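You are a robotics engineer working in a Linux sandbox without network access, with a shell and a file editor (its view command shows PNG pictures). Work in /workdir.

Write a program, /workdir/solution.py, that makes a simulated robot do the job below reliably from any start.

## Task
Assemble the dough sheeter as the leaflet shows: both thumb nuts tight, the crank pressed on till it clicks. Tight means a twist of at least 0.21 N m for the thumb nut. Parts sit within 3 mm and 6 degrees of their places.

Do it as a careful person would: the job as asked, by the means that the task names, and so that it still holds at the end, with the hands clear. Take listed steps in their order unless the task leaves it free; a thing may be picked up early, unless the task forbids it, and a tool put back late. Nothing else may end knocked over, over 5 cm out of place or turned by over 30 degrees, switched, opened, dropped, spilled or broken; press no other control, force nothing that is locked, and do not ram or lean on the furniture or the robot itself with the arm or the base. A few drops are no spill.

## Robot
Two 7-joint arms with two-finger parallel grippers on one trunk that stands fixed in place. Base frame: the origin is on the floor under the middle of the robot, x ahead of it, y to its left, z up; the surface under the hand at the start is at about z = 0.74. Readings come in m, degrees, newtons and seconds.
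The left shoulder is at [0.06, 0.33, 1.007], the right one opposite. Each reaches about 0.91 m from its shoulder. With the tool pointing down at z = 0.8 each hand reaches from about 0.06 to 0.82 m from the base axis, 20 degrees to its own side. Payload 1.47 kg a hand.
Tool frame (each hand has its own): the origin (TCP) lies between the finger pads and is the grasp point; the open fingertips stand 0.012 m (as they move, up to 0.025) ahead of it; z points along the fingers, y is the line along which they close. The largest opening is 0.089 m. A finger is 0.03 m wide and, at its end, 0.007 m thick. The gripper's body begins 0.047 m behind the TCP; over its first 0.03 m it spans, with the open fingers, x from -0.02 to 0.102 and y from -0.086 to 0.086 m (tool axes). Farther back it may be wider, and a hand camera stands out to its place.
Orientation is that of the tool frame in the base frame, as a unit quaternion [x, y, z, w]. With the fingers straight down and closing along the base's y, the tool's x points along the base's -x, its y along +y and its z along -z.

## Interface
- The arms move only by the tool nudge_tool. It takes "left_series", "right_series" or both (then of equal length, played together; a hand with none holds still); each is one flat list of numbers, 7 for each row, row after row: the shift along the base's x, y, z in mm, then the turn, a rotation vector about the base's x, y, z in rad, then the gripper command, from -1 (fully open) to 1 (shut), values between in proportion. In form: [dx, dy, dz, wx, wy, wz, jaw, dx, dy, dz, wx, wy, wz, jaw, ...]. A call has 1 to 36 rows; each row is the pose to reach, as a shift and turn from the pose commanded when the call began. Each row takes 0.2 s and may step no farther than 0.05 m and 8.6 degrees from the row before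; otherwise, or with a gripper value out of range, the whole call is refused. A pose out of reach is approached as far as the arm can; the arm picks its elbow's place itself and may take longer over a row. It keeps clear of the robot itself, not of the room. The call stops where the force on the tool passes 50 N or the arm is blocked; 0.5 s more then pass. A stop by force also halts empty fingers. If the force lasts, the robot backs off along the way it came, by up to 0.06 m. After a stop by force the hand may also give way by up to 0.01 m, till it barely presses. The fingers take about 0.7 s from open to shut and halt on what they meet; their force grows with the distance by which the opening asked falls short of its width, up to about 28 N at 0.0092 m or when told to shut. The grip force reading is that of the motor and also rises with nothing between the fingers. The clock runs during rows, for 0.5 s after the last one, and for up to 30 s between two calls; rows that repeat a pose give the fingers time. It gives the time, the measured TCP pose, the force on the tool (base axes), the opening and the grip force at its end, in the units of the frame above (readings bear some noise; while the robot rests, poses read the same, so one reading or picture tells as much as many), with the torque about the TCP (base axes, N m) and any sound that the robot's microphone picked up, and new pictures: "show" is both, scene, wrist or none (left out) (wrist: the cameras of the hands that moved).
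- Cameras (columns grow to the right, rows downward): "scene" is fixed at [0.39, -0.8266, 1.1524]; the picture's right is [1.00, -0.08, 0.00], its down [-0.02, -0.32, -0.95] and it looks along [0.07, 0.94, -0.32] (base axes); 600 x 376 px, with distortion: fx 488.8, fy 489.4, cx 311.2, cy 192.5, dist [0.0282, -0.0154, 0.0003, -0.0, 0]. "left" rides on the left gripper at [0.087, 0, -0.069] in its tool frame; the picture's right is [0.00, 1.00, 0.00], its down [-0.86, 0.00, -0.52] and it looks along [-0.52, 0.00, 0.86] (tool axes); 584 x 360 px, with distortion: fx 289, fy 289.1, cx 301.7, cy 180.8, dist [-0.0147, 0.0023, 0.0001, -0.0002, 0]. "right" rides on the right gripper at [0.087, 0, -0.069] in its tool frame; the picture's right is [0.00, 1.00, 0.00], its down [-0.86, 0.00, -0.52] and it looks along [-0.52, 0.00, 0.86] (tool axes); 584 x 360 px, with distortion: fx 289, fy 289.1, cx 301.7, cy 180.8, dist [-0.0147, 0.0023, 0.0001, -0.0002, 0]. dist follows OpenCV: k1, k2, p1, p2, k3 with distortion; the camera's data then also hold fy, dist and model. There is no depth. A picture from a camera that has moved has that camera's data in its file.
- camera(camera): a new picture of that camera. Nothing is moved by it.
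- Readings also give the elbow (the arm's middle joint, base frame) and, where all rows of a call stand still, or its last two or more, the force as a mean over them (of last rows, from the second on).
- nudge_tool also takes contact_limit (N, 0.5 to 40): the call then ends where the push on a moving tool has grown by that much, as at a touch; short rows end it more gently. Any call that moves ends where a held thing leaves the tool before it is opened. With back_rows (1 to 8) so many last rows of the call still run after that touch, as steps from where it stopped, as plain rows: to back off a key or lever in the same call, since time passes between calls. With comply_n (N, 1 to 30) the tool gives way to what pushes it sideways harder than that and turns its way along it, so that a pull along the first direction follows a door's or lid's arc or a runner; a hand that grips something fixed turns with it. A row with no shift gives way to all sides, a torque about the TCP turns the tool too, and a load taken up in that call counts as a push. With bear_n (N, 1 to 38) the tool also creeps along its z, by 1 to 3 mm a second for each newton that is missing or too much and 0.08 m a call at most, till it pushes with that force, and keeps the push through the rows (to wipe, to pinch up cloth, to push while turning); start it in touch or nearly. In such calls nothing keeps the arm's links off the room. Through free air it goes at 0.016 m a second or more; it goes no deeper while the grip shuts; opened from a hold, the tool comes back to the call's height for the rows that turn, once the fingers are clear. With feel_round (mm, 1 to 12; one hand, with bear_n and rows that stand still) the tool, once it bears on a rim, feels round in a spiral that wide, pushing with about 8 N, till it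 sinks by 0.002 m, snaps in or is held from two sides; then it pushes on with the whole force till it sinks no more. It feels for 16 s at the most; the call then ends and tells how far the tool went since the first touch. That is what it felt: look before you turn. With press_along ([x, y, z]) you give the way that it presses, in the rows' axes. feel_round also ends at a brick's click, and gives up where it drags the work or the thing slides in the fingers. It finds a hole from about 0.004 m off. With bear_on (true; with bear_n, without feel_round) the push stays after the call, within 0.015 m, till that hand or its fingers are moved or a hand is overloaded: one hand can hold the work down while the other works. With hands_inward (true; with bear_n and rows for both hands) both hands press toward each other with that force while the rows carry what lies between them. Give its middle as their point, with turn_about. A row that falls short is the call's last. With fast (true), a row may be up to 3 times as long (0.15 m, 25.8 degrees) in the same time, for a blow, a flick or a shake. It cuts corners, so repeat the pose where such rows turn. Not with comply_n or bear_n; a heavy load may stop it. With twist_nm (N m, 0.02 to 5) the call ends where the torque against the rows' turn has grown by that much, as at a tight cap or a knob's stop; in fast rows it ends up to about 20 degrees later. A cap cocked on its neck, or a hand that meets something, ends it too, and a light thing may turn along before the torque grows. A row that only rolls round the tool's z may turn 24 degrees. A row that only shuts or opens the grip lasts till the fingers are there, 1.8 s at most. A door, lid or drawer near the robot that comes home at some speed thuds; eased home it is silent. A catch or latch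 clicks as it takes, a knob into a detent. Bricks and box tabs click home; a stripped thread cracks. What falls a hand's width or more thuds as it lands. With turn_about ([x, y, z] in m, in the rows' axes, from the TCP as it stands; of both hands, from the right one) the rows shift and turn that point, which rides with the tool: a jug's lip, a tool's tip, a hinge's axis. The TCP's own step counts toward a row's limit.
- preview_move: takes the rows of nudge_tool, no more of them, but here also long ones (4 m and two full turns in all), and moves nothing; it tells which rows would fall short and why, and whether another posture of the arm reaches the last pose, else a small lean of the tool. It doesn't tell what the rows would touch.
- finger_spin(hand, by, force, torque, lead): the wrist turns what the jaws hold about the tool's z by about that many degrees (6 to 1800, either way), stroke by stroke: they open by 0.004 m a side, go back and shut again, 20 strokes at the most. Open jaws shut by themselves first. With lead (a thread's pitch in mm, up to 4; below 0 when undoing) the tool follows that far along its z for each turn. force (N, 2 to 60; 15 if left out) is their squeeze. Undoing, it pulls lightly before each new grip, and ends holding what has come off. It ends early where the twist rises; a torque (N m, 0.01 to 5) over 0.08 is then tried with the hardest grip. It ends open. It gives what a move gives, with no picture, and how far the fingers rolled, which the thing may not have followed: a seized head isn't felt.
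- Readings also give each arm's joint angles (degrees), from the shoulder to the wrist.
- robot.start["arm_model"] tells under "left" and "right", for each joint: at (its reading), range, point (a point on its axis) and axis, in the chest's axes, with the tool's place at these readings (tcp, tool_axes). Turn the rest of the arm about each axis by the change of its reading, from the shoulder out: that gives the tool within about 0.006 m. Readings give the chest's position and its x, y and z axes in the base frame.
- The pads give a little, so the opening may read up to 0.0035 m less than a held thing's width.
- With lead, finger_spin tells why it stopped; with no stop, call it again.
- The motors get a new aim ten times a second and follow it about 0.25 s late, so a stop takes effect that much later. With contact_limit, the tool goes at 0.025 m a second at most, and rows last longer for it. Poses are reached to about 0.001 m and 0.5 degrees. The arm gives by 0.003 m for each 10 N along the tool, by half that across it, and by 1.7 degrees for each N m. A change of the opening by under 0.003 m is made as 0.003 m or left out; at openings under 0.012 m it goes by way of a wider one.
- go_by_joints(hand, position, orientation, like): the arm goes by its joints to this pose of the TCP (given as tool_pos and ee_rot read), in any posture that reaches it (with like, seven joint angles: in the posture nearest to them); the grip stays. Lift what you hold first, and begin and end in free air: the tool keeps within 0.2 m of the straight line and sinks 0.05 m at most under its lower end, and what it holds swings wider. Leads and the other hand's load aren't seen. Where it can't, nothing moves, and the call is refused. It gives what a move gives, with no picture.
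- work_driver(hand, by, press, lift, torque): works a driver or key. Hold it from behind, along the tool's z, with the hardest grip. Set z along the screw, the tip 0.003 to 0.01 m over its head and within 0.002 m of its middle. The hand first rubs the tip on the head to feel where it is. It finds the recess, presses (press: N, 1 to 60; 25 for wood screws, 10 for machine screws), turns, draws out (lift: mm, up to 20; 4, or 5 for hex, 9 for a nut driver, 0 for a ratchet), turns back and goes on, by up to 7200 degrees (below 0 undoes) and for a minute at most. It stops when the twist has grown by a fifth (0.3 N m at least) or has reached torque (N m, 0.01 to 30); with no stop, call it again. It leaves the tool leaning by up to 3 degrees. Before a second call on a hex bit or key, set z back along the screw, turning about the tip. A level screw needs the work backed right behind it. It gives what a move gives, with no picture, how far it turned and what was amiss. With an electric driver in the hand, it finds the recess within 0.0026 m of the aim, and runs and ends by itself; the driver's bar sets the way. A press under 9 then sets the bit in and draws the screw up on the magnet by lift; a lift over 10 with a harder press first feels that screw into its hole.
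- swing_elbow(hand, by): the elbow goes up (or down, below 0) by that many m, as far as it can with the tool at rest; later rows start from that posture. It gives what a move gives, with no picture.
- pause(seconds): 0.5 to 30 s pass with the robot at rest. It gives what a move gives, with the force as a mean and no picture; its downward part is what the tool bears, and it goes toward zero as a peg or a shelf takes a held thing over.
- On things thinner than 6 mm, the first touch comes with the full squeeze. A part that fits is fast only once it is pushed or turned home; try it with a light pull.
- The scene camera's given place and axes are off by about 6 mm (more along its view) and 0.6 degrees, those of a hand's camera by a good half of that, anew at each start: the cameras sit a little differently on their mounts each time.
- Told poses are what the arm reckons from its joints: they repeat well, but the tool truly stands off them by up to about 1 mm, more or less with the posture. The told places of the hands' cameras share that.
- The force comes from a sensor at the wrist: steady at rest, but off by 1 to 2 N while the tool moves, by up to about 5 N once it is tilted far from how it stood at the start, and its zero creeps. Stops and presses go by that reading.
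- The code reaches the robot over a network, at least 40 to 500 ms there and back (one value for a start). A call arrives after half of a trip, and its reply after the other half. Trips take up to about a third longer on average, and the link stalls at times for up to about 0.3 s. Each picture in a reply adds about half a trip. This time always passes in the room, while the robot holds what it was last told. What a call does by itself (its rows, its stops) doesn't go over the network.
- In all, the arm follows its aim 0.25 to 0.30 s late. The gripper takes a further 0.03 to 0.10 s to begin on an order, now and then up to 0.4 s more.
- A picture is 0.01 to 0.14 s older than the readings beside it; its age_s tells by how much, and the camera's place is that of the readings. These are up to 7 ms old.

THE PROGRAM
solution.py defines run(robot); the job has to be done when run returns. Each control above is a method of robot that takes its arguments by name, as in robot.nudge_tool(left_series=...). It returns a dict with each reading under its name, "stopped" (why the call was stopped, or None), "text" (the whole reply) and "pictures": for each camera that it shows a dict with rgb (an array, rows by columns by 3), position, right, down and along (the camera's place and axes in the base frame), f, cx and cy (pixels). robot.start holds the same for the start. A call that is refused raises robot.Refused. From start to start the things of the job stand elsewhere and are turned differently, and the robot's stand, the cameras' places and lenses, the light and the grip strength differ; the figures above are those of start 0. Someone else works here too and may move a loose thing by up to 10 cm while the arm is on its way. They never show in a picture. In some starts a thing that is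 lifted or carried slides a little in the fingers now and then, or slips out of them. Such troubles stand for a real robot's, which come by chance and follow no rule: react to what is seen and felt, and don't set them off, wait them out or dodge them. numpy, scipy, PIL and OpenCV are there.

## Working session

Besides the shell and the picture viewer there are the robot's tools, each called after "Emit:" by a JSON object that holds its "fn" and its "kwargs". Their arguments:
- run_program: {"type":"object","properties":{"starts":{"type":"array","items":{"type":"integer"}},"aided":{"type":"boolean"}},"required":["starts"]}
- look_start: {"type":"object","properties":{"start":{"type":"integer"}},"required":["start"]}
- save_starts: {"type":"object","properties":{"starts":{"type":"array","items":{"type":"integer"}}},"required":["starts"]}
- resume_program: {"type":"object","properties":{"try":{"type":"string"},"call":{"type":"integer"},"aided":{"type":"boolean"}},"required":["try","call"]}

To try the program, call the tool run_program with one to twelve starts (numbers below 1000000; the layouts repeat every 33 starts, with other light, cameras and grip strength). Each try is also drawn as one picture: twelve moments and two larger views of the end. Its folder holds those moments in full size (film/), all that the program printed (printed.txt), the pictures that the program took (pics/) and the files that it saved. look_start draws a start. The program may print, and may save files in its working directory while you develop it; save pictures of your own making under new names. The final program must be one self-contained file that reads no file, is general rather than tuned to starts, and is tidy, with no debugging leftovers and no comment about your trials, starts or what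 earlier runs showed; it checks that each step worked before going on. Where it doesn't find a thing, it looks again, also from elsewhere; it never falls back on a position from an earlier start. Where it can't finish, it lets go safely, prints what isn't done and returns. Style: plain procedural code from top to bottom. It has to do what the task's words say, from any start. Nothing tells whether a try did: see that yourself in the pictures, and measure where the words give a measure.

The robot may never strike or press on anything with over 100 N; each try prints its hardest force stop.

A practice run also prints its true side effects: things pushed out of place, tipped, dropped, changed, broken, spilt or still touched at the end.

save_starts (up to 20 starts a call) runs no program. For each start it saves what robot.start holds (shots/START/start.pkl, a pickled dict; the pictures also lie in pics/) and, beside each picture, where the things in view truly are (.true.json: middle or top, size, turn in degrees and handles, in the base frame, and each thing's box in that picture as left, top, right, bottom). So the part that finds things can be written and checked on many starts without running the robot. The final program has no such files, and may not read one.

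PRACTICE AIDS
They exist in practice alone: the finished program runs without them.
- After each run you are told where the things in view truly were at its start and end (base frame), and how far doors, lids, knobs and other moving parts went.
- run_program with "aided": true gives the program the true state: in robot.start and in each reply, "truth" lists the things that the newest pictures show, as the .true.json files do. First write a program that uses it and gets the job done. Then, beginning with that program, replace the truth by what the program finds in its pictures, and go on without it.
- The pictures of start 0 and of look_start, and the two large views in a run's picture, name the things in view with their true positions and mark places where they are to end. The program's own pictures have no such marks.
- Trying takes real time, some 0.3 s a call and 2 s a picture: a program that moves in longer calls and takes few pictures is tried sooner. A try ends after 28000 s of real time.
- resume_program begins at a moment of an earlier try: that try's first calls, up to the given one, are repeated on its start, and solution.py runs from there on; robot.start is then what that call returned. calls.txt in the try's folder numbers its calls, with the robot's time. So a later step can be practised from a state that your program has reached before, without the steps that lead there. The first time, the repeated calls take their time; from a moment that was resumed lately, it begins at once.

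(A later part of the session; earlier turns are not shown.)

View /workdir/tmp/m0.png

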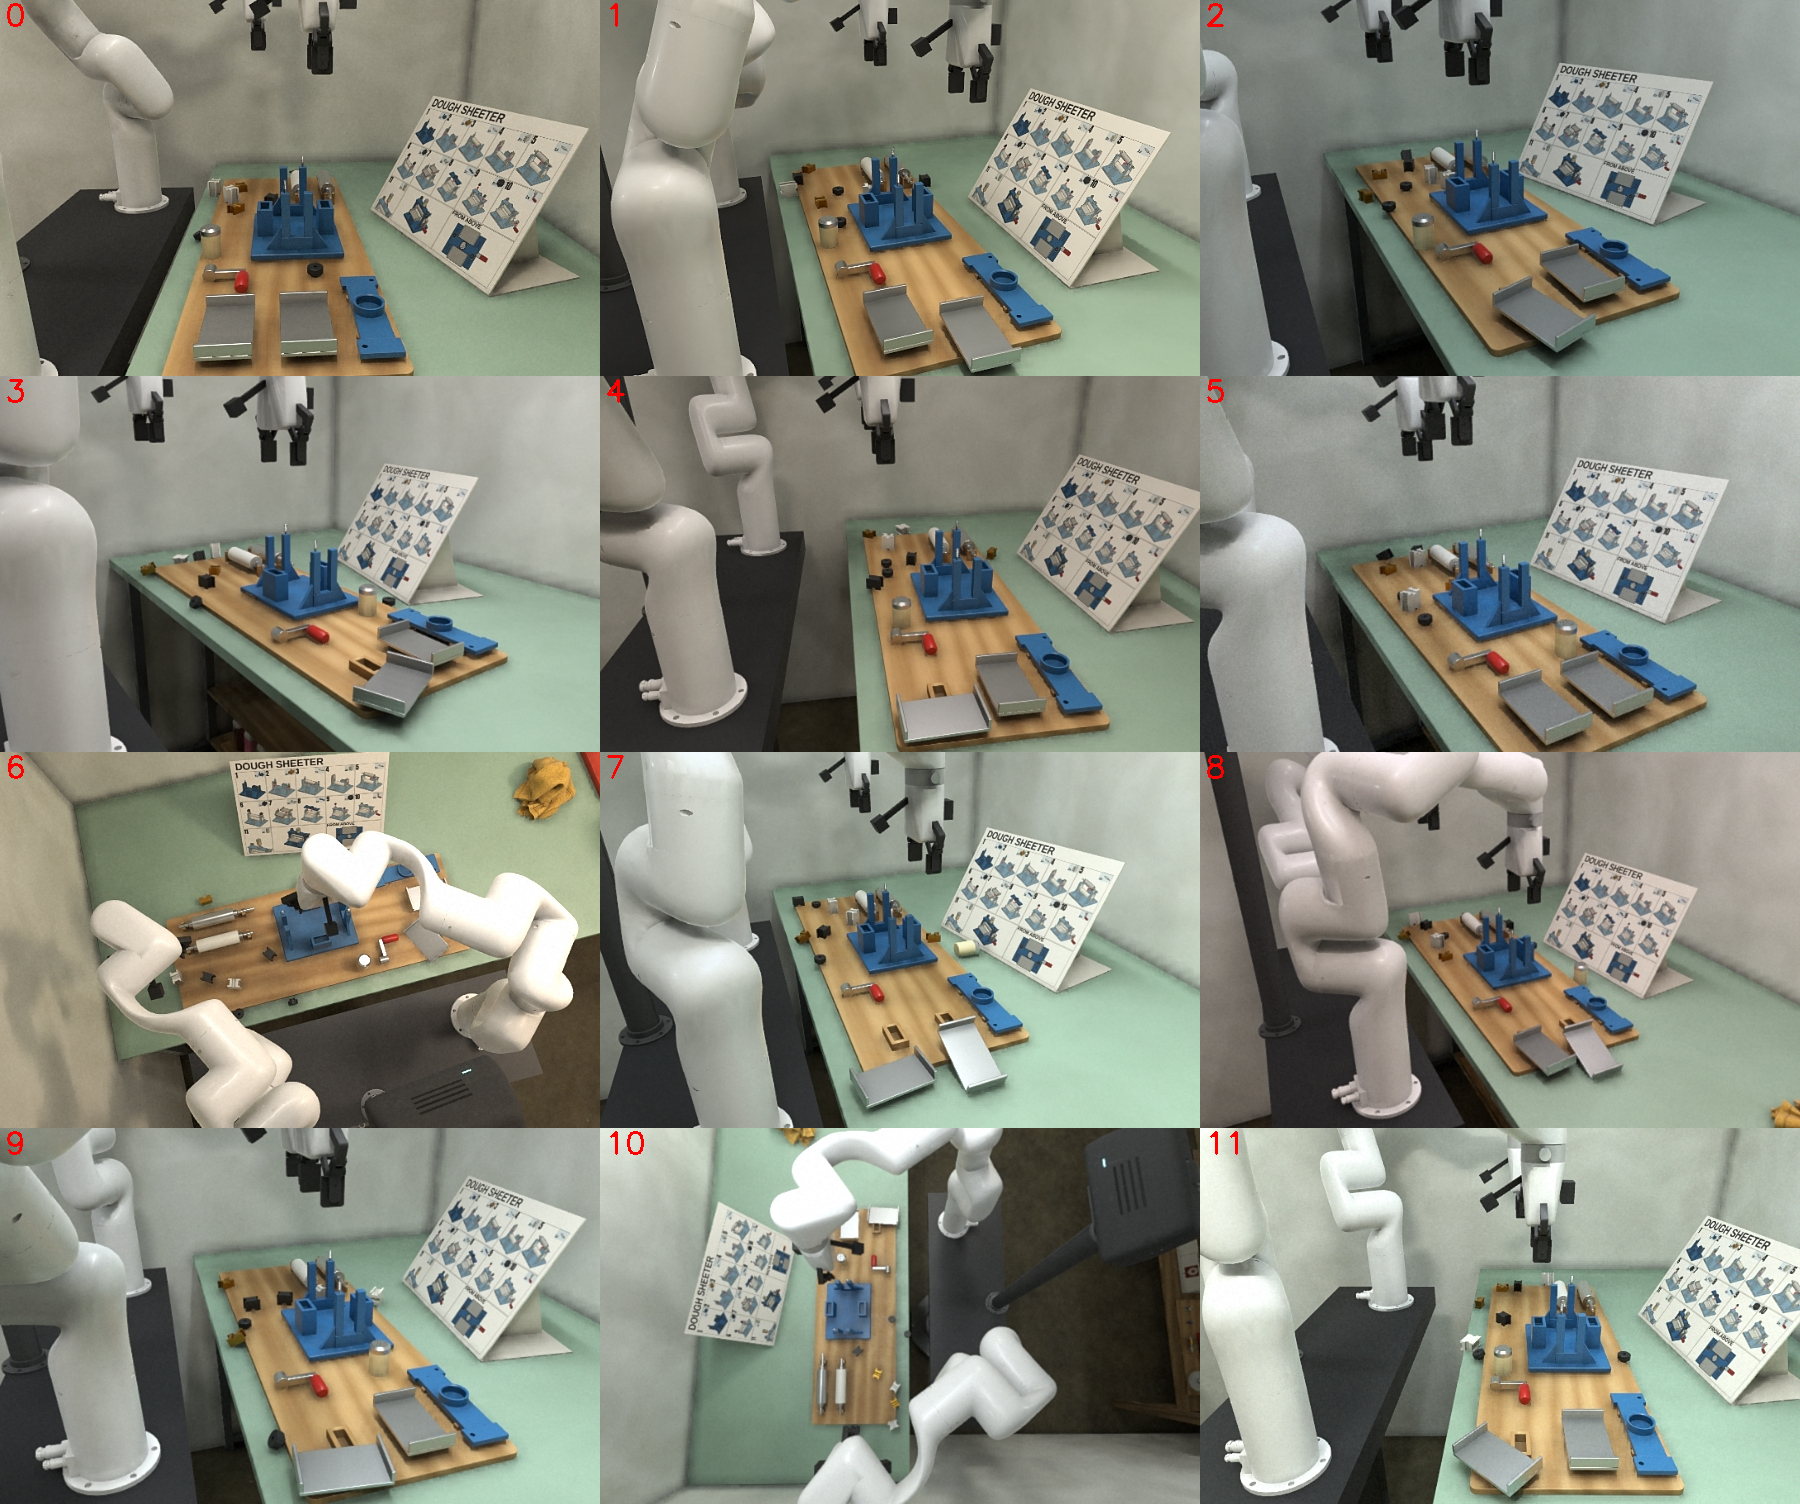

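View /workdir/tmp/m1.png

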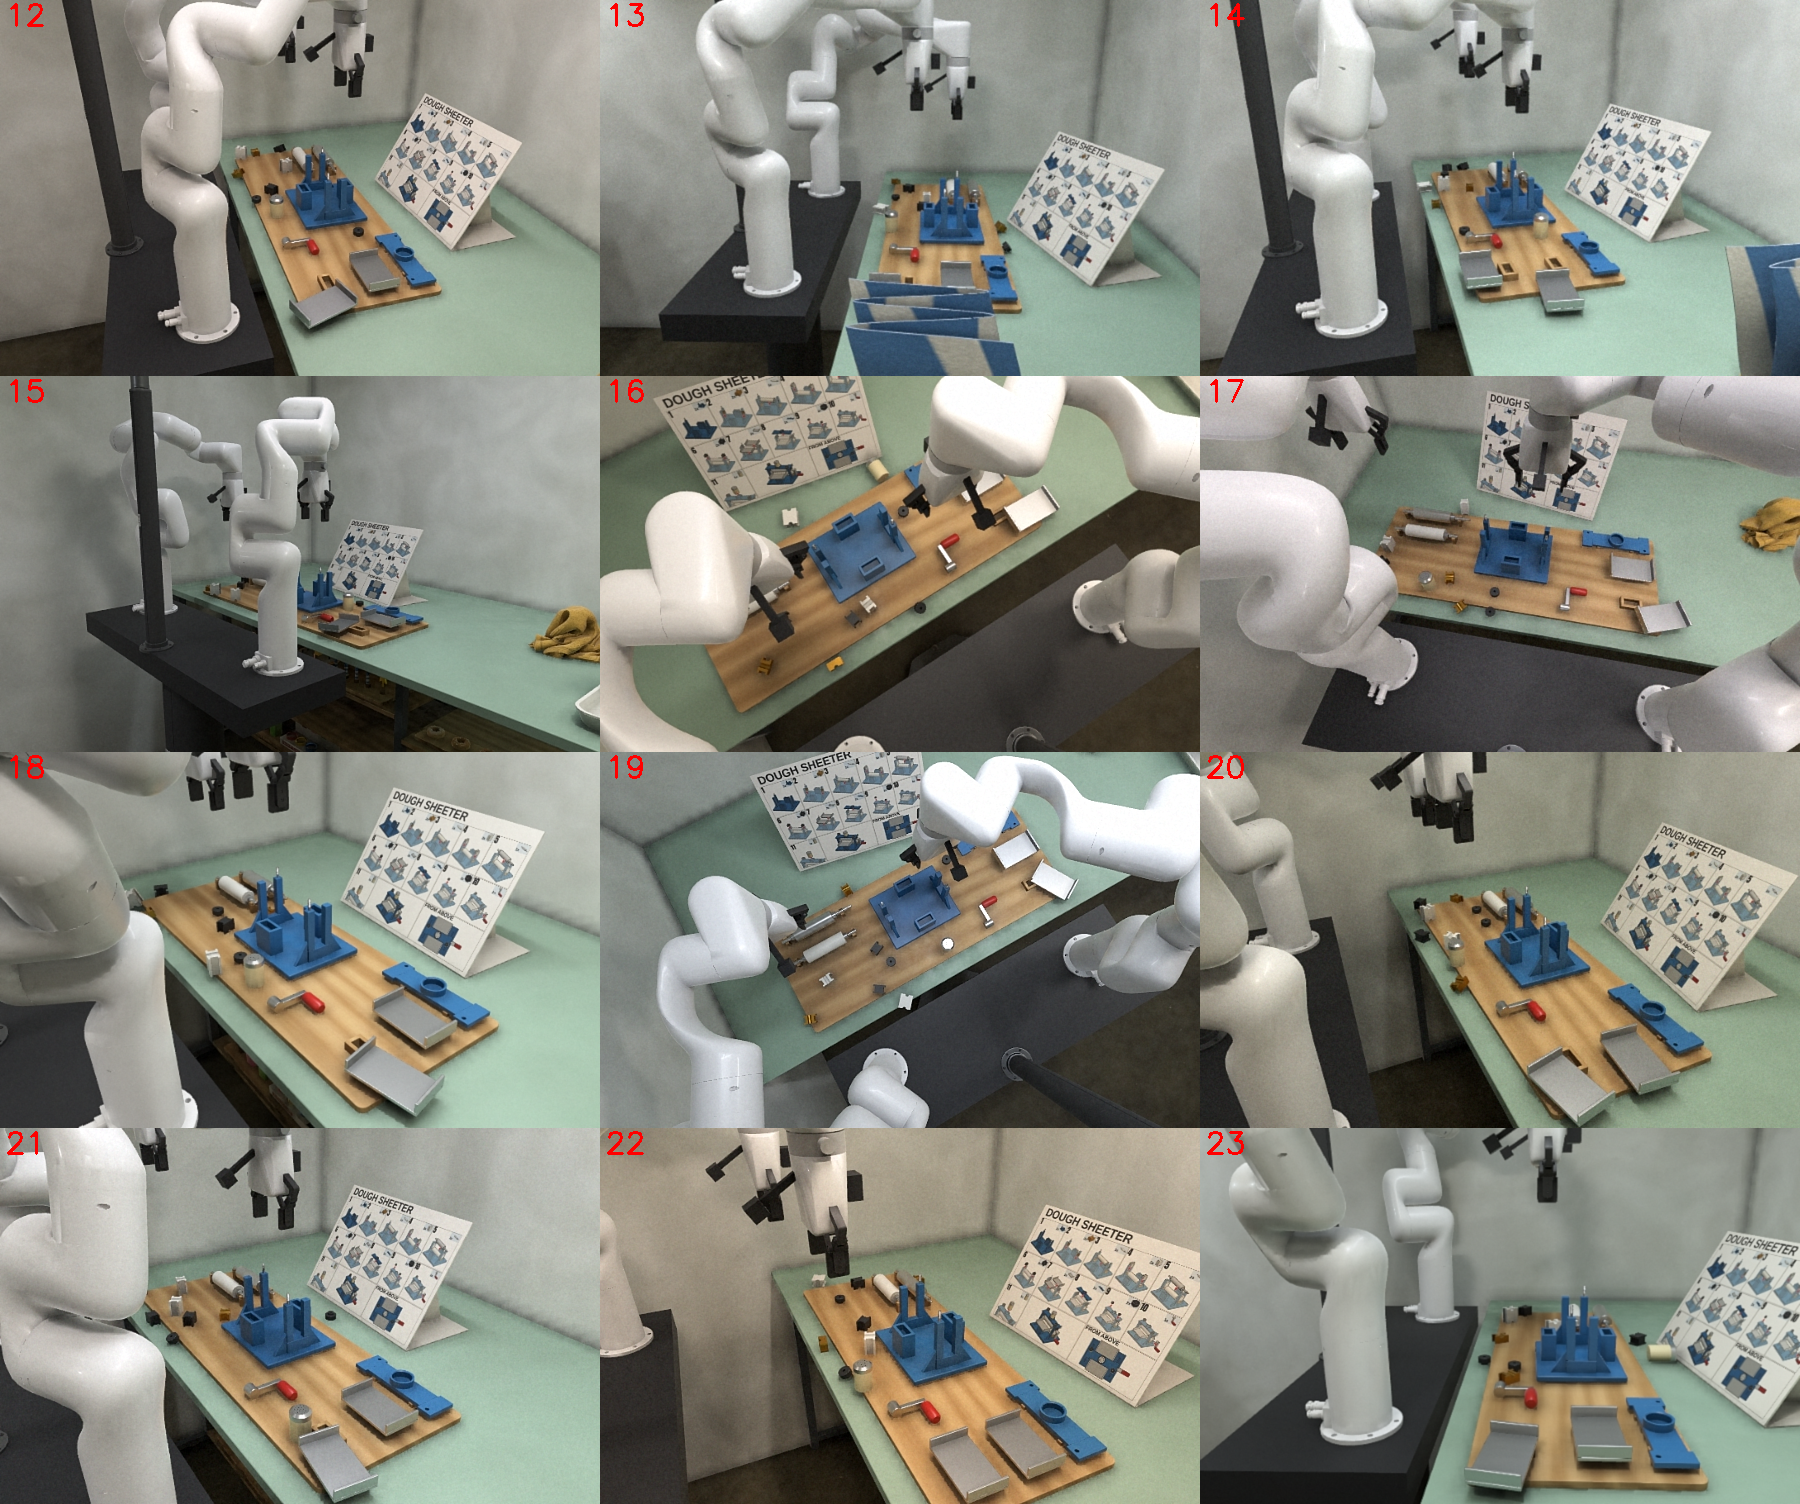

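```bash
cd /workdir; python3 - <<'E'
import json,pickle
import numpy as np
ab={'bottom bearing':'B','middle bearing':'M','top bearing':'T','feed plate':'P','flour duster':'D','thumb nut':'N'}
for s in range(33):
    al={}
    for c in ('scene','left','right'):
        for x in json.load(open(f'/workdir/shots/{s}/pics/000_{c}.true.json'))['things']:
            al[(x['name'],tuple(x['centre']))]=x
    t=list(al.values())
    wr=[x for x in t if x['name']=='white roller'][0]['centre']
    F=np.array([wr[0]-.019,wr[1]-.28])
    out=[]
    for x in t:
        if x['name'] in ab:
            r=(np.array(x['centre'][:2])-F)*1000
            out.append(f"{ab[x['name']]}({r[0]:.0f},{r[1]:.0f},z{x['centre'][2]*1000-740:.0f},y{x['yaw']:.0f}"+(f",t{x['tilt']}" if x['tilt'] else '')+')')
        elif x['name'] not in ('leaflet',):
            r=(np.array(x['centre'][:2])-F)*1000
            ex={'white roller':(19,280,0),'steel roller':(89,269,0),'top bridge':(93,-300,-90),'crank handle':(-122,-185,0),'sheeter frame':(0,0,-90)}.get(x['name'])
            if ex is None or abs(r[0]-ex[0])>1.5 or abs(r[1]-ex[1])>1.5 or abs(x['yaw']-ex[2])>1: out.append(f"!!{x['name']} {r.round()} {x['yaw']}")
    print(s,F.round(3),' '.join(out))
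E
```

```text
0 [0.425 0.08 ] B(-127,312,z21,y-162) B(-130,155,z21,y139) M(-145,217,z32,y-145) M(-196,315,z20,y164) T(-49,193,z25,y-20) T(22,446,z11,y122,t90) P(0,-340,z32,y-90) P(-105,-340,z32,y-90) D(-158,-70,z40,y-123) N(27,-163,z20,y-100) N(-192,26,z11,y110,t26)
1 [0.425 0.03 ] B(-138,151,z21,y3) B(-134,400,z21,y139) M(-201,267,z17,y-83,t90) M(-20,146,z32,y-103) T(149,225,z13,y176) T(-172,316,z25,y0) P(-6,-405,z31,y88,t2) P(-105,-340,z32,y-90) D(-152,-44,z40,y61) N(-87,206,z20,y-106) N(-117,28,z20,y-143)
2 [ 0.525 -0.02 ] B(-202,188,z11,y-158,t90) B(-145,295,z21,y-100) M(-46,205,z32,y178) M(-25,145,z32,y13) T(-64,322,z25,y-23) T(-41,427,z19,y177,t30) P(0,-340,z32,y-90) P(-102,-403,z31,y105,t2) D(-165,-106,z40,y85) N(-113,182,z20,y72) N(-178,80,z20,y-2)
3 [ 0.575 -0.02 ] B(-192,396,z17,y-113,t25) B(-66,277,z21,y146) M(13,444,z25,y-14,t22) M(-87,447,z11,y52,t90) T(-38,436,z19,y176,t26) T(-126,190,z25,y8) P(0,-340,z32,y-90) P(-123,-412,z30,y25,t2) D(61,-148,z40,y95) N(-190,99,z13,y101,t54) N(150,-115,z8,y-169)
4 [ 0.525 -0.07 ] B(157,230,z11,y-37,t90) B(-162,417,z21,y54) M(-56,465,z11,y-71,t90) M(-115,311,z32,y-104) T(-172,71,z25,y65) T(-68,197,z25,y-16) P(0,-340,z32,y-90) P(-113,-388,z30,y2,t5) D(-133,-105,z40,y136) N(-137,126,z20,y-74) N(-134,186,z20,y45)
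5 [ 0.475 -0.07 ] B(-18,142,z21,y-135) B(-114,318,z21,y-59) M(-34,330,z32,y-75) M(-137,89,z32,y-61) T(-2,424,z19,y180,t30) T(-89,429,z19,y-140,t30) P(0,-340,z32,y-90) P(-105,-340,z32,y-90) D(26,-211,z40,y25) N(-135,138,z20,y-96) N(-137,10,z20,y-90)
6 [0.425 0.03 ] B(159,292,z11,y4,t90) B(137,5,z18,y59,t30) M(-111,263,z32,y162) M(-53,415,z32,y-82) T(-72,333,z25,y-32) T(-51,149,z25,y-54) P(0,-340,z32,y-90) P(-125,-295,z31,y24,t26) D(-145,-101,z40,y85) N(-191,272,z11,y-16,t25) N(-198,119,z14,y-89,t90)
7 [0.425 0.13 ] B(124,9,z21,y79) B(-194,148,z16,y121,t22) M(-79,300,z32,y2) M(-44,194,z32,y-43) T(-138,142,z25,y138) T(-167,399,z25,y-90) P(-7,-437,z25,y-90,t21) P(-142,-435,z18,y6) D(179,-75,z18,y-93,t89) N(-119,358,z20,y71) N(-176,-5,z20,y-135)
8 [0.475 0.03 ] B(-130,125,z21,y-81) B(-192,338,z16,y-130,t24) M(-125,438,z26,y-146,t22) M(-124,213,z32,y-149) T(145,283,z13,y-176) T(-110,371,z25,y-63) P(-14,-437,z25,y-89,t21) P(-107,-405,z31,y-82,t2) D(149,-146,z28,y-108) N(127,80,z20,y33) N(-84,265,z20,y106)
9 [ 0.475 -0.07 ] B(-195,27,z16,y-104,t26) B(-174,310,z21,y124) M(154,131,z17,y-41,t90) M(12,147,z32,y-82) T(-138,161,z25,y-86) T(-59,169,z25,y-113) P(0,-340,z32,y-90) P(-128,-395,z30,y172,t3) D(25,-169,z40,y63) N(-170,71,z20,y57) N(-190,-298,z13,y117,t54)
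10 [0.475 0.03 ] B(-178,344,z21,y30) B(-112,238,z21,y-23) M(-179,285,z32,y-32) M(-173,416,z32,y-67) T(-38,154,z25,y-45) T(-30,441,z11,y92,t90) P(0,-340,z32,y-90) P(-133,-381,z31,y-4,t6) D(24,-197,z40,y33) N(-165,33,z20,y-166) N(-224,89,z8,y113,t180)
11 [0.525 0.03 ] B(-147,375,z21,y-97) B(-209,278,z11,y-16,t90) M(-7,441,z26,y30,t20) M(-214,30,z11,y-111,t90) T(-140,140,z25,y38) T(-100,379,z25,y-5) P(0,-340,z32,y-90) P(-141,-381,z30,y-44,t4) D(-137,-102,z40,y119) N(123,-52,z20,y105) N(-191,-26,z11,y124,t25)
12 [0.425 0.03 ] B(-108,418,z21,y-176) B(-191,280,z17,y-124,t25) M(-158,404,z32,y-115) M(-42,260,z32,y102) T(-20,427,z19,y32,t30) T(-121,124,z25,y37) P(0,-340,z32,y-90) P(-140,-413,z30,y-162,t2) D(-137,-7,z40,y170) N(-174,82,z20,y180) N(36,-163,z20,y127)
13 [ 0.475 -0.02 ] B(145,19,z14,y-174,t34) B(-178,430,z17,y163,t27) M(-208,157,z11,y-47,t90) M(-66,197,z32,y-178) T(-128,331,z25,y60) T(-77,149,z25,y-105) P(0,-340,z32,y-90) P(-162,-397,z30,y-94) D(-164,-15,z40,y14) N(-168,243,z20,y169) N(140,-120,z13,y173,t52)
14 [0.475 0.08 ] B(-84,207,z21,y-11) B(-199,119,z9,y176) M(-216,269,z11,y-123,t90) M(-160,229,z32,y79) T(-65,442,z17,y121,t33) T(-121,434,z20,y152,t23) P(-29,-442,z18,y83) P(-165,-344,z30,y88) D(22,-171,z40,y172) N(-140,355,z20,y39) N(-157,-117,z20,y-112)
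15 [0.475 0.03 ] B(-156,395,z21,y42) B(-67,152,z21,y-13) M(-160,215,z32,y58) M(-173,330,z32,y-144) T(22,414,z25,y80) T(-51,344,z25,y-46) P(0,-340,z32,y-90) P(-129,-285,z30,y14,t3) D(50,-147,z40,y111) N(110,-143,z20,y67) N(147,-50,z14,y-90,t90)
16 [0.475 0.08 ] B(-198,185,z11,y-1,t90) B(-119,320,z21,y43) M(-127,51,z32,y99) M(170,102,z11,y167,t90) T(-134,98,z25,y-78) T(-45,237,z25,y-12) P(0,-340,z32,y-90) P(-134,-405,z31,y88,t2) D(166,-147,z18,y94,t89) N(-191,-48,z11,y97,t30) N(31,-142,z20,y48)
17 [0.425 0.08 ] B(-192,119,z17,y50,t24) B(-113,171,z21,y-76) M(153,194,z25,y102,t22) M(-38,383,z32,y89) T(-101,380,z25,y-114) P(0,-340,z32,y-90) P(-136,-413,z30,y109,t2) D(-143,223,z40,y-80) N(-137,34,z20,y-74) N(-191,36,z11,y-8,t24) !!sheeter board [-25.   0.] -90.0
18 [ 0.475 -0.07 ] B(28,153,z21,y-87) B(-195,328,z16,y-100,t24) M(-197,416,z26,y56,t23) M(-179,13,z32,y-16) T(-110,451,z11,y146,t90) T(-80,152,z25,y-69) P(0,-340,z32,y-90) P(-116,-413,z30,y102,t2) D(-137,-70,z40,y-90) N(-58,231,z20,y136) N(-121,13,z20,y-96)
19 [0.425 0.03 ] B(144,149,z15,y92,t25) B(-137,412,z21,y-19) M(-66,317,z32,y6) M(-226,157,z11,y-53,t90) T(-159,204,z25,y145) T(-54,155,z25,y24) P(0,-340,z32,y-90) P(-133,-388,z31,y30,t3) D(-146,-23,z40,y84) N(-107,138,z20,y-83) N(78,-153,z20,y-38)
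20 [ 0.575 -0.02 ] B(-57,409,z21,y25) B(-195,-33,z16,y-58,t21) M(-169,320,z32,y107) M(-159,127,z32,y47) T(-210,229,z11,y145,t90) T(-169,407,z25,y136) P(-11,-389,z31,y86,t3) P(-139,-393,z30,y101,t4) D(-171,56,z40,y-16) N(-40,210,z20,y-64) N(-33,301,z20,y4)
21 [0.475 0.03 ] B(-168,412,z21,y171) B(-51,155,z21,y-31) M(-138,241,z32,y-35) M(-79,355,z32,y-12) T(-132,174,z25,y142) T(-195,249,z13,y2) P(0,-340,z32,y-90) P(-140,-406,z31,y-99,t2) D(-139,-309,z40,y-91) N(-191,128,z11,y-134,t25) N(173,32,z8,y53,t180)
22 [ 0.675 -0.02 ] B(-203,128,z11,y-9,t90) B(147,352,z9,y176) M(-116,54,z32,y158) M(-120,464,z11,y-120,t90) T(-95,153,z25,y-44) T(-32,375,z25,y-86) P(0,-340,z32,y-90) P(-105,-340,z32,y-90) D(-174,-63,z40,y-137) N(-191,-1,z11,y-117,t23) N(-106,307,z20,y27)
23 [ 0.425 -0.07 ] B(-168,143,z21,y115) B(-136,-100,z21,y130) M(-40,188,z32,y112) M(-152,313,z32,y127) T(-112,388,z25,y-38) T(160,170,z11,y47,t90) P(0,-340,z32,y-90) P(-130,-397,z31,y79,t2) D(187,52,z18,y-92,t89) N(-195,25,z8,y123) N(-128,-43,z20,y-14)
24 [0.425 0.13 ] B(-78,286,z21,y88) B(-193,21,z16,y-42,t24) M(-105,203,z32,y-72) M(-75,152,z32,y-94) T(-205,299,z11,y-48,t90) T(-204,375,z11,y35,t90) P(0,-340,z32,y-90) P(-143,-279,z30,y3,t3) D(-169,-81,z40,y64) N(-156,73,z20,y119) N(-191,132,z11,y125,t25)
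25 [0.625 0.03 ] B(-162,-86,z21,y159) B(-194,68,z16,y133,t23) M(-199,252,z20,y8) M(-59,144,z32,y89) T(-148,257,z25,y-145) T(-13,425,z19,y14,t30) P(0,-340,z32,y-90) P(-135,-384,z31,y-139,t3) D(-173,-271,z40,y-144) N(-112,193,z20,y-79) N(-132,123,z20,y31)
26 [0.525 0.03 ] B(-147,136,z21,y70) B(-44,400,z21,y-138) M(-81,324,z32,y-46) M(-225,251,z11,y-43,t90) T(-105,447,z11,y115,t90) T(51,422,z19,y-179,t30) P(0,-340,z32,y-90) P(-122,-391,z31,y-152,t3) D(124,-124,z40,y-103) N(-173,188,z20,y-62) N(42,-157,z20,y-5)
27 [ 0.425 -0.07 ] B(146,341,z16,y-115,t21) B(-66,433,z9,y93) M(-159,190,z32,y-51) T(-108,407,z25,y139) T(-209,110,z11,y73,t90) P(0,-340,z32,y-90) P(-135,-286,z30,y8,t3) D(36,-148,z40,y-161) N(-168,325,z20,y-76) N(-116,128,z20,y-106) !!sheeter board [-25.   0.] -90.0
28 [ 0.475 -0.02 ] B(-64,228,z21,y-171) B(-27,146,z21,y131) M(116,60,z32,y-4) M(-168,275,z32,y-114) T(-50,319,z25,y95) T(-158,411,z25,y-1) P(0,-340,z32,y-90) P(-132,-435,z18,y18) D(189,-78,z18,y88,t89) N(-191,-97,z11,y-167,t25) N(-197,175,z14,y-91,t90)
29 [0.425 0.03 ] B(-179,-74,z21,y-29) B(-138,379,z21,y24) M(-208,59,z17,y-96,t90) M(-76,413,z32,y135) T(-91,148,z25,y155) P(0,-340,z32,y-90) P(-147,-301,z30,y11,t6) D(149,42,z28,y126) N(-131,217,z20,y-16) N(32,-169,z20,y-144) !!sheeter board [-25.   0.] -90.0
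30 [ 0.575 -0.02 ] B(-68,247,z21,y-113) B(-125,445,z11,y-179,t90) M(-28,409,z32,y71) M(-178,311,z32,y135) T(-196,392,z19,y-91,t25) T(-103,331,z25,y26) P(-121,-403,z31,y-78,t2) P(-151,-283,z30,y174,t4) D(150,-82,z28,y-150) N(-143,130,z20,y132) N(-197,191,z14,y-90,t90)
31 [0.425 0.03 ] B(-65,276,z21,y-167) B(145,182,z15,y-136,t48) M(156,27,z11,y-136,t90) M(37,150,z32,y-77) T(-130,106,z25,y124) T(-217,229,z11,y-129,t90) P(0,-340,z32,y-90) P(-117,-437,z25,y-105,t21) D(-57,178,z40,y58) N(72,-166,z20,y178) N(127,-62,z20,y25)
32 [0.625 0.03 ] B(-150,72,z21,y-1) B(-154,371,z21,y175) M(-127,267,z32,y-95) M(-93,328,z32,y166) T(-220,145,z11,y-51,t90) T(-93,452,z11,y-98,t90) P(0,-340,z32,y-90) P(-148,-439,z18,y144) D(-138,-83,z40,y-116) N(-105,158,z20,y172) N(-91,-298,z20,y-101)
```

```bash
cd /workdir; mkdir -p dev; cat > dev/explib.py <<'E'
import numpy as np, cv2, pickle, time
from scipy.spatial.transform import Rotation as Rot
CAM_P=np.array([0.087,0,-0.069])
_a=np.array([-0.518,0,0.8554]); _a/=np.linalg.norm(_a)
CAM_R=np.stack([[0,1,0],np.cross(_a,[0,1,0]),_a],1)
DOWN=np.diag([-1.,1,-1])
def Rz(d): return Rot.from_euler('z',d,degrees=True).as_matrix()
def Ry(d): return Rot.from_euler('y',d,degrees=True).as_matrix()
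def Rx(d): return Rot.from_euler('x',d,degrees=True).as_matrix()
S={}
def init(robot):
    S['r']=robot; S['last']=robot.start; S['jaw']={'left':-1,'right':-1}; S['shots']=[]
def pose(h):
    r=S['last']; return np.array(r[h+'_tool_pos']),Rot.from_quat(r[h+'_ee_rot']).as_matrix()
def move(h,p,R=None,jaw=None,step=0.04,**kw):
    p0,R0=pose(h)
    if R is None: R=R0
    if jaw is not None: S['jaw'][h]=jaw
    d=np.array(p)-p0; w=Rot.from_matrix(R@R0.T).as_rotvec()
    n=int(max(1,np.ceil(np.linalg.norm(d)/step),np.ceil(np.degrees(np.linalg.norm(w))/8)))
    rows=[]
    for i in range(1,n+1): rows+=list(d*1000*i/n)+list(w*i/n)+[S['jaw'][h]]
    r=S['r'].nudge_tool(**{h+'_series':[float(x) for x in rows]},**kw); S['last']=r
    p1,R1=pose(h)
    print('move',h,np.round(p,4),'err',np.round((p1-p)*1000,1),round(np.degrees(Rot.from_matrix(R1@R.T).magnitude()),2),r['stopped'],r[h+'_force'],r[h+'_joint angles'],r[h+'_grip_width'],r['t'])
    return r
def cam_pose(target,yaw,pitch,dist):
    # pitch: angle of the view from vertical, toward +x turned by yaw
    R=Rz(yaw)@Ry(-(pitch-31.2))@DOWN
    al=R@CAM_R[:,2]
    return np.array(target)-al*dist-R@CAM_P,R
def shot(h,tag=''):
    r=S['r'].camera(camera=h)
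    pic=r['pictures'][h]
    S['shots'].append(dict(tag=tag,cam=h,pic=pic,truth=r.get('truth'),pose=pose(h) if h!='scene' else None))
    return pic
def save(name='shots.pkl'):
    pickle.dump(S['shots'],open(name,'wb'))
E
cat > dev/e1.py <<'E'
def run(robot):
    init(robot)
    print(robot.start['truth'])
    L=[t for t in robot.start['truth'] if t['name']=='leaflet'] if isinstance(robot.start['truth'],list) else []
    c=np.array([0.715,-0.027,0.873])
    up=np.array([0.454,0,0.891])
    move('left',[0.35,0.42,1.1])
    p,R=cam_pose(c,0,63,0.30); move('right',p,R); r=shot('right','leaf')
    for v in (0.06,-0.02,-0.09):
        for u in (0.13,0,-0.13):
            p,R=cam_pose(c+up*v+[0,u,0],0,63,0.19)
            p[2]=max(p[2],0.85)
            move('right',p,R); shot('right','leaf')
    r=robot.camera(camera='right'); print({k:v for k,v in r.items() if k!='pictures'})
    save()
E
cat dev/explib.py dev/e1.py > solution.py
```

```text
(no output)
```

Emit:
{"fn": "run_program", "kwargs": {"starts": [0], "aided": true}}

```text
start 0: the program ran to its end; ended at 22 s after 22 calls; force stops 0; side effects: none; picture: runs/003_start0/film.png
truly, at the start (base frame, m): bottom bearing middle [0.298, 0.392, 0.761], turned -162.0 degrees; bottom bearing middle [0.295, 0.235, 0.761], turned 139.0 degrees; middle bearing middle [0.28, 0.297, 0.772], turned -145.0 degrees; middle bearing middle [0.229, 0.395, 0.76], turned 164.0 degrees; top bearing middle [0.376, 0.273, 0.765], turned -20.0 degrees; top bearing middle [0.447, 0.526, 0.751], turned 122.0 degrees; white roller middle [0.444, 0.36, 0.779], turned 0.0 degrees; steel roller middle [0.514, 0.349, 0.779], turned 0.0 degrees; feed plate middle [0.425, -0.26, 0.772], turned -90.0 degrees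; feed plate middle [0.32, -0.26, 0.772], turned -90.0 degrees; top bridge middle [0.518, -0.22, 0.77], turned -90.0 degrees; flour duster middle [0.267, 0.01, 0.78], turned -123.0 degrees; thumb nut middle [0.452, -0.083, 0.76], turned -100.0 degrees; thumb nut middle [0.233, 0.106, 0.751], turned 110.0 degrees; crank handle middle [0.303, -0.105, 0.763], turned 0.0 degrees; sheeter frame middle [0.425, 0.08, 0.825], turned -90.0 degrees
truly, at the end (base frame, m): bottom bearing middle [0.298, 0.392, 0.761], turned -162.0 degrees; bottom bearing middle [0.295, 0.235, 0.761], turned 139.0 degrees; middle bearing middle [0.28, 0.297, 0.772], turned -145.0 degrees; middle bearing middle [0.229, 0.395, 0.76], turned 164.0 degrees; top bearing middle [0.376, 0.273, 0.765], turned -20.0 degrees; top bearing middle [0.447, 0.526, 0.751], turned 122.0 degrees; white roller middle [0.444, 0.36, 0.779], turned 0.0 degrees; steel roller middle [0.514, 0.349, 0.779], turned 0.0 degrees; feed plate middle [0.425, -0.26, 0.772], turned -90.0 degrees; feed plate middle [0.32, -0.26, 0.772], turned -90.0 degrees; top bridge middle [0.518, -0.22, 0.77], turned -90.0 degrees; flour duster middle [0.267, 0.01, 0.78], turned -123.0 degrees; thumb nut middle [0.452, -0.083, 0.76], turned -100.0 degrees; thumb nut middle [0.233, 0.106, 0.751], turned 110.0 degrees; crank handle middle [0.303, -0.105, 0.763], turned 0.0 degrees; leaflet middle [0.761, 0.073, 0.873], turned -74.0 degrees
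109.8] 0.089 20.1
move right [ 0.6152 -0.157   0.8663] err [ 0.1 -0.5 -0.1] 0.23 None [-0.5, 1.6, 0.2] [13.9, 16.1, 1.5, 125.1, -47.3, 11.7, -120.3] 0.089 21.8
{'stopped': None, 'text': 'taken', 'taken': '', 'truth': [{'name': 'bottom bearing', 'centre': [0.298, 0.392, 0.761], 'size': [0.023, 0.034, 0.018], 'yaw': -162.0, 'tilt': 0, 'foot_top_z': [0.752, 0.77]}, {'name': 'bottom bearing', 'centre': [0.295, 0.235, 0.761], 'size': [0.023, 0.034, 0.018], 'yaw': 139.0, 'tilt': 0, 'foot_top_z': [0.752, 0.77]}, {'name': 'middle bearing', 'centre': [0.28, 0.297, 0.772], 'size': [0.023, 0.034, 0.04], 'yaw': -145.0, 'tilt': 0, 'foot_top_z': [0.752, 0.792]}, {'name': 'middle bearing', 'centre': [0.229, 0.395, 0.76], 'size': [0.023, 0.034, 0.04], 'yaw': 164.0, 'tilt': 0, 'foot_top_z': [0.74, 0.78]}, {'name': 'top bearing', 'centre': [0.376, 0.273, 0.765], 'size': [0.023, 0.034, 0.025], 'yaw': -20.0, 'tilt': 0, 'foot_top_z': [0.752, 0.777]}, {'name': 'top bearing', 'centre': [0.447, 0.526, 0.751], 'size': [0.023, 0.034, 0.025], 'yaw': 122.0, 'tilt': 90, 'foot_top_z': [0.74, 0.763]}, {'name': 'white roller', 'centre': [0.444, 0.36, 0.779], 'size': [0.036, 0.036, 0.2], 'yaw': 0.0, 'tilt': 90, 'foot_top_z': [0.758, 0.8]}, {'name': 'steel roller', 'centre': [0.514, 0.349, 0.779], 'size': [0.036, 0.036, 0.222], 'yaw': 0.0, 'tilt': 90, 'foot_top_z': [0.758, 0.8]}, {'name': 'feed plate', 'centre': [0.425, -0.26, 0.772], 'size': [0.12, 0.07, 0.036], 'yaw': -90.0, 'tilt': 0, 'foot_top_z': [0.754, 0.79]}, {'name': 'feed plate', 'centre': [0.32, -0.26, 0.772], 'size': [0.12, 0.07, 0.036], 'yaw': -90.0, 'tilt': 0, 'foot_top_z': [0.754, 0.79]}, {'name': 'top bridge', 'centre': [0.518, -0.22, 0.77], 'size': [0.2, 0.058, 0.021], 'yaw': -90.0, 'tilt': 0, 'foot_top_z': [0.76, 0.781]}, {'name': 'flour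 duster', 'centre': [0.267, 0.01, 0.78], 'size': [0.037, 0.037, 0.057], 'yaw': -123.0, 'tilt': 0, 'foot_top_z': [0.752, 0.809]}, {'name': 'thumb nut', 'centre': [0.452, -0.083, 0.76], 'size': [0.028, 0.028, 0.017], 'yaw': -100.0, 'tilt': 0, 'foot_top_z': [0.752, 0.769]}, {'name': 'thumb nut', 'centre': [0.233, 0.106, 0.751], 'size': [0.028, 0.028, 0.017], 'yaw': 110.0, 'tilt': 26, 'foot_top_z': [0.735, 0.767]}, {'name': 'crank handle', 'centre': [0.303, -0.105, 0.763], 'size': [0.077, 0.022, 0.07], 'yaw': 0.0, 'tilt': 90, 'foot_top_z': [0.752, 0.774]}, {'name': 'leaflet', 'centre': [0.761, 0.073, 0.873], 'size': [0.42, 0.193, 0.265], 'yaw': -74.0, 'tilt': 0, 'foot_top_z': [0.74, 1.005]}]}
```

```bash
cd /workdir; ls runs/003_start0 runs/003_start0/pics; cat runs/003_start0/calls.txt; cut -c1-250 runs/003_start0/printed.txt
```

```text
runs/003_start0:
calls.txt
film
film.png
pics
printed.txt
shots.pkl
solution.py

runs/003_start0/pics:
000_left.json
000_left.png
000_right.json
000_right.png
000_scene.json
000_scene.png
003_right.json
003_right.png
005_right.json
005_right.png
008_right.json
008_right.png
010_right.json
010_right.png
012_right.json
012_right.png
015_right.json
015_right.png
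017_right.json
017_right.png
020_right.json
020_right.png
022_right.json
022_right.png
024_right.json
024_right.png
025_right.json
025_right.png
1 1.0 s nudge_tool
2 2.5 s nudge_tool
3 2.6 s camera
4 4.2 s nudge_tool
5 4.3 s camera
6 6.5 s nudge_tool
7 6.6 s camera
8 8.2 s nudge_tool
9 8.3 s camera
10 11.1 s nudge_tool
11 11.2 s camera
12 12.6 s nudge_tool
13 12.7 s camera
14 14.9 s nudge_tool
15 15.0 s camera
16 17.8 s nudge_tool
17 17.9 s camera
18 20.1 s nudge_tool
19 20.2 s camera
20 21.8 s nudge_tool
21 21.9 s camera
22 21.9 s camera
[{'name': 'bottom bearing', 'centre': [0.298, 0.392, 0.761], 'size': [0.023, 0.034, 0.018], 'yaw': -162.0, 'tilt': 0, 'foot_top_z': [0.752, 0.77]}, {'name': 'bottom bearing', 'centre': [0.295, 0.235, 0.761], 'size': [0.023, 0.034, 0.018], 'yaw': 139.
move left [0.35 0.42 1.1 ] err [-0.4 -0.4  0. ] 0.11 None [0.1, -0.3, 0.1] [-49.3, -36.9, 21.4, 124.8, 12.8, 90.2, 148.0] 0.089 1.0
move right [ 0.558  -0.027   0.9964] err [-0.3 -0.5  0.1] 0.28 None [-0.6, 1.7, 0.2] [26.4, 4.7, 9.4, 116.4, -32.3, 36.5, -122.2] 0.089 2.5
move right [0.6833 0.103  0.9999] err [0.3 1.  0.2] 0.43 None [-1.0, 1.6, 0.5] [34.0, 43.4, 10.3, 59.5, -32.8, 56.4, -126.4] 0.089 4.2
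move right [ 0.6833 -0.027   0.9999] err [ 0.1 -0.1 -0.8] 0.44 None [-0.6, 1.9, 0.0] [19.9, 24.7, 11.4, 90.1, -30.8, 40.8, -132.0] 0.089 6.5
move right [ 0.6833 -0.157   0.9999] err [0.2 0.  0.3] 0.25 None [-0.6, 1.8, 0.3] [6.2, 14.5, 11.9, 105.2, -22.7, 31.9, -146.8] 0.089 8.2
move right [0.6469 0.103  0.9286] err [ 0.6 -0.8  0.9] 0.34 None [-0.3, 1.9, 0.5] [34.8, 38.2, 8.5, 78.8, -38.1, 44.1, -116.0] 0.089 11.1
move right [ 0.6469 -0.027   0.9286] err [-1.8  0.9 -0.6] 0.16 None [-1.0, 1.7, -0.1] [22.5, 23.1, 8.5, 103.3, -37.6, 30.8, -121.7] 0.089 12.6
move right [ 0.6469 -0.157   0.9286] err [ 1.1  1.  -0.1] 0.16 None [-0.5, 1.8, 0.1] [8.7, 14.1, 8.6, 117.6, -31.7, 20.7, -136.4] 0.089 14.9
move right [0.6152 0.103  0.8663] err [ 0.2 -2.2  0.1] 0.11 None [-0.9, 1.7, 0.2] [37.1, 37.9, 6.0, 88.8, -43.5, 36.3, -107.1] 0.089 17.8
move right [ 0.6152 -0.027   0.8663] err [-0.2  1.4 -0.4] 0.11 None [-0.5, 1.6, 0.2] [26.9, 24.7, 3.7, 110.7, -47.1, 23.4, -109.8] 0.089 20.1
move right [ 0.6152 -0.157   0.8663] err [ 0.1 -0.5 -0.1] 0.23 None [-0.5, 1.6, 0.2] [13.9, 16.1, 1.5, 125.1, -47.3, 11.7, -120.3] 0.089 21.8
{'stopped': None, 'text': 'taken', 'taken': '', 'truth': [{'name': 'bottom bearing', 'centre': [0.298, 0.392, 0.761], 'size': [0.023, 0.034, 0.018], 'yaw': -162.0, 'tilt': 0, 'foot_top_z': [0.752, 0.77]}, {'name': 'bottom bearing', 'centre': [0.295, 
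```

View /workdir/runs/003_start0/film.png

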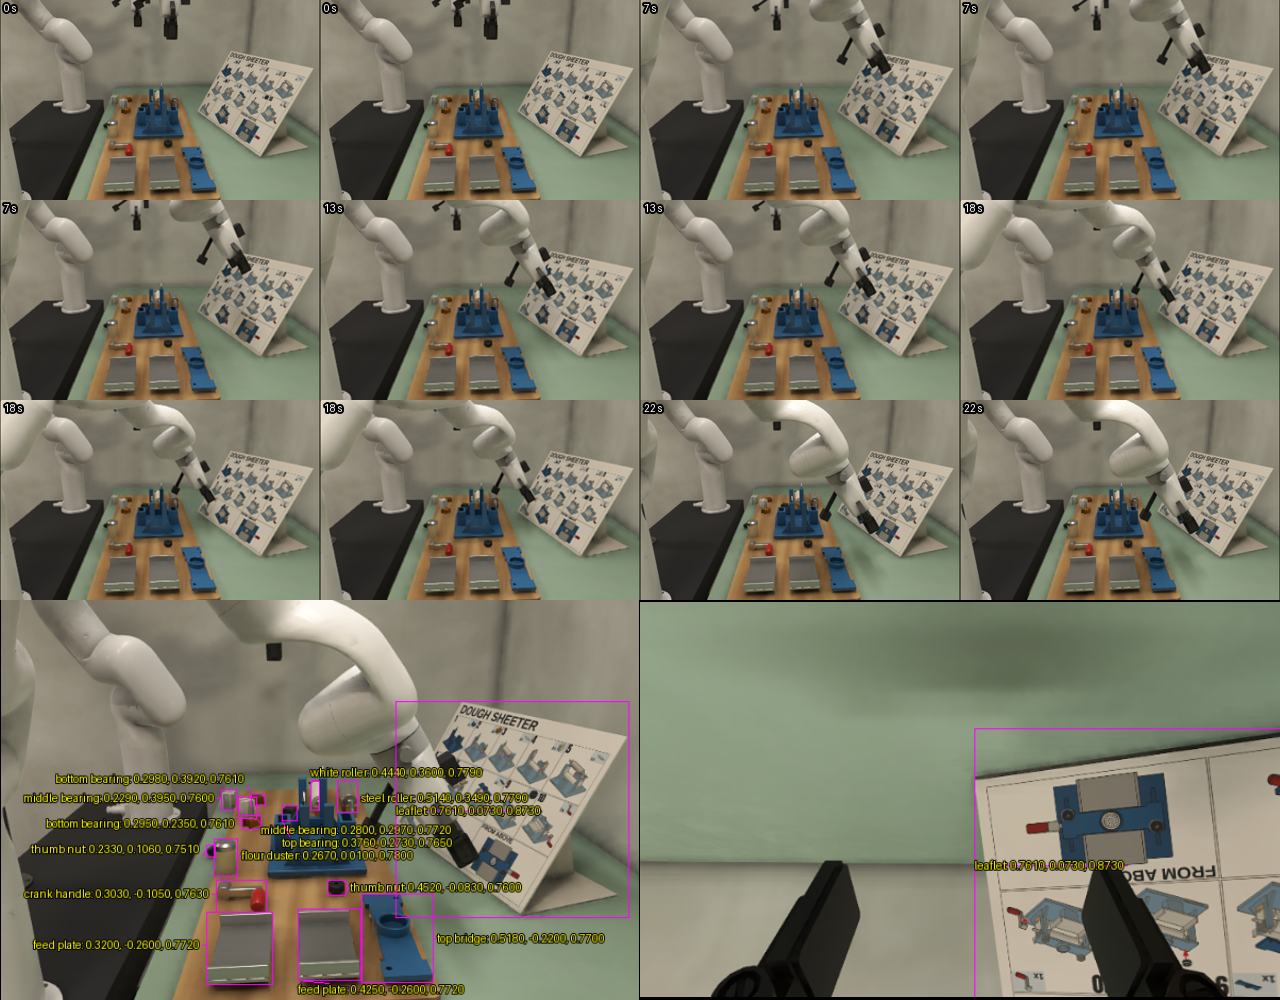

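```bash
cd /workdir; python3 - <<'E'
import cv2,numpy as np
fs=['003','005','008','010','012','015','017','020','022']
ims=[cv2.imread(f'runs/003_start0/pics/{f}_right.png')[::-1,::-1] for f in fs]
cv2.imwrite('tmp/l.png',np.vstack([np.hstack(ims[i*3:i*3+3]) for i in range(3)]))
E
```

```text
(no output)
```

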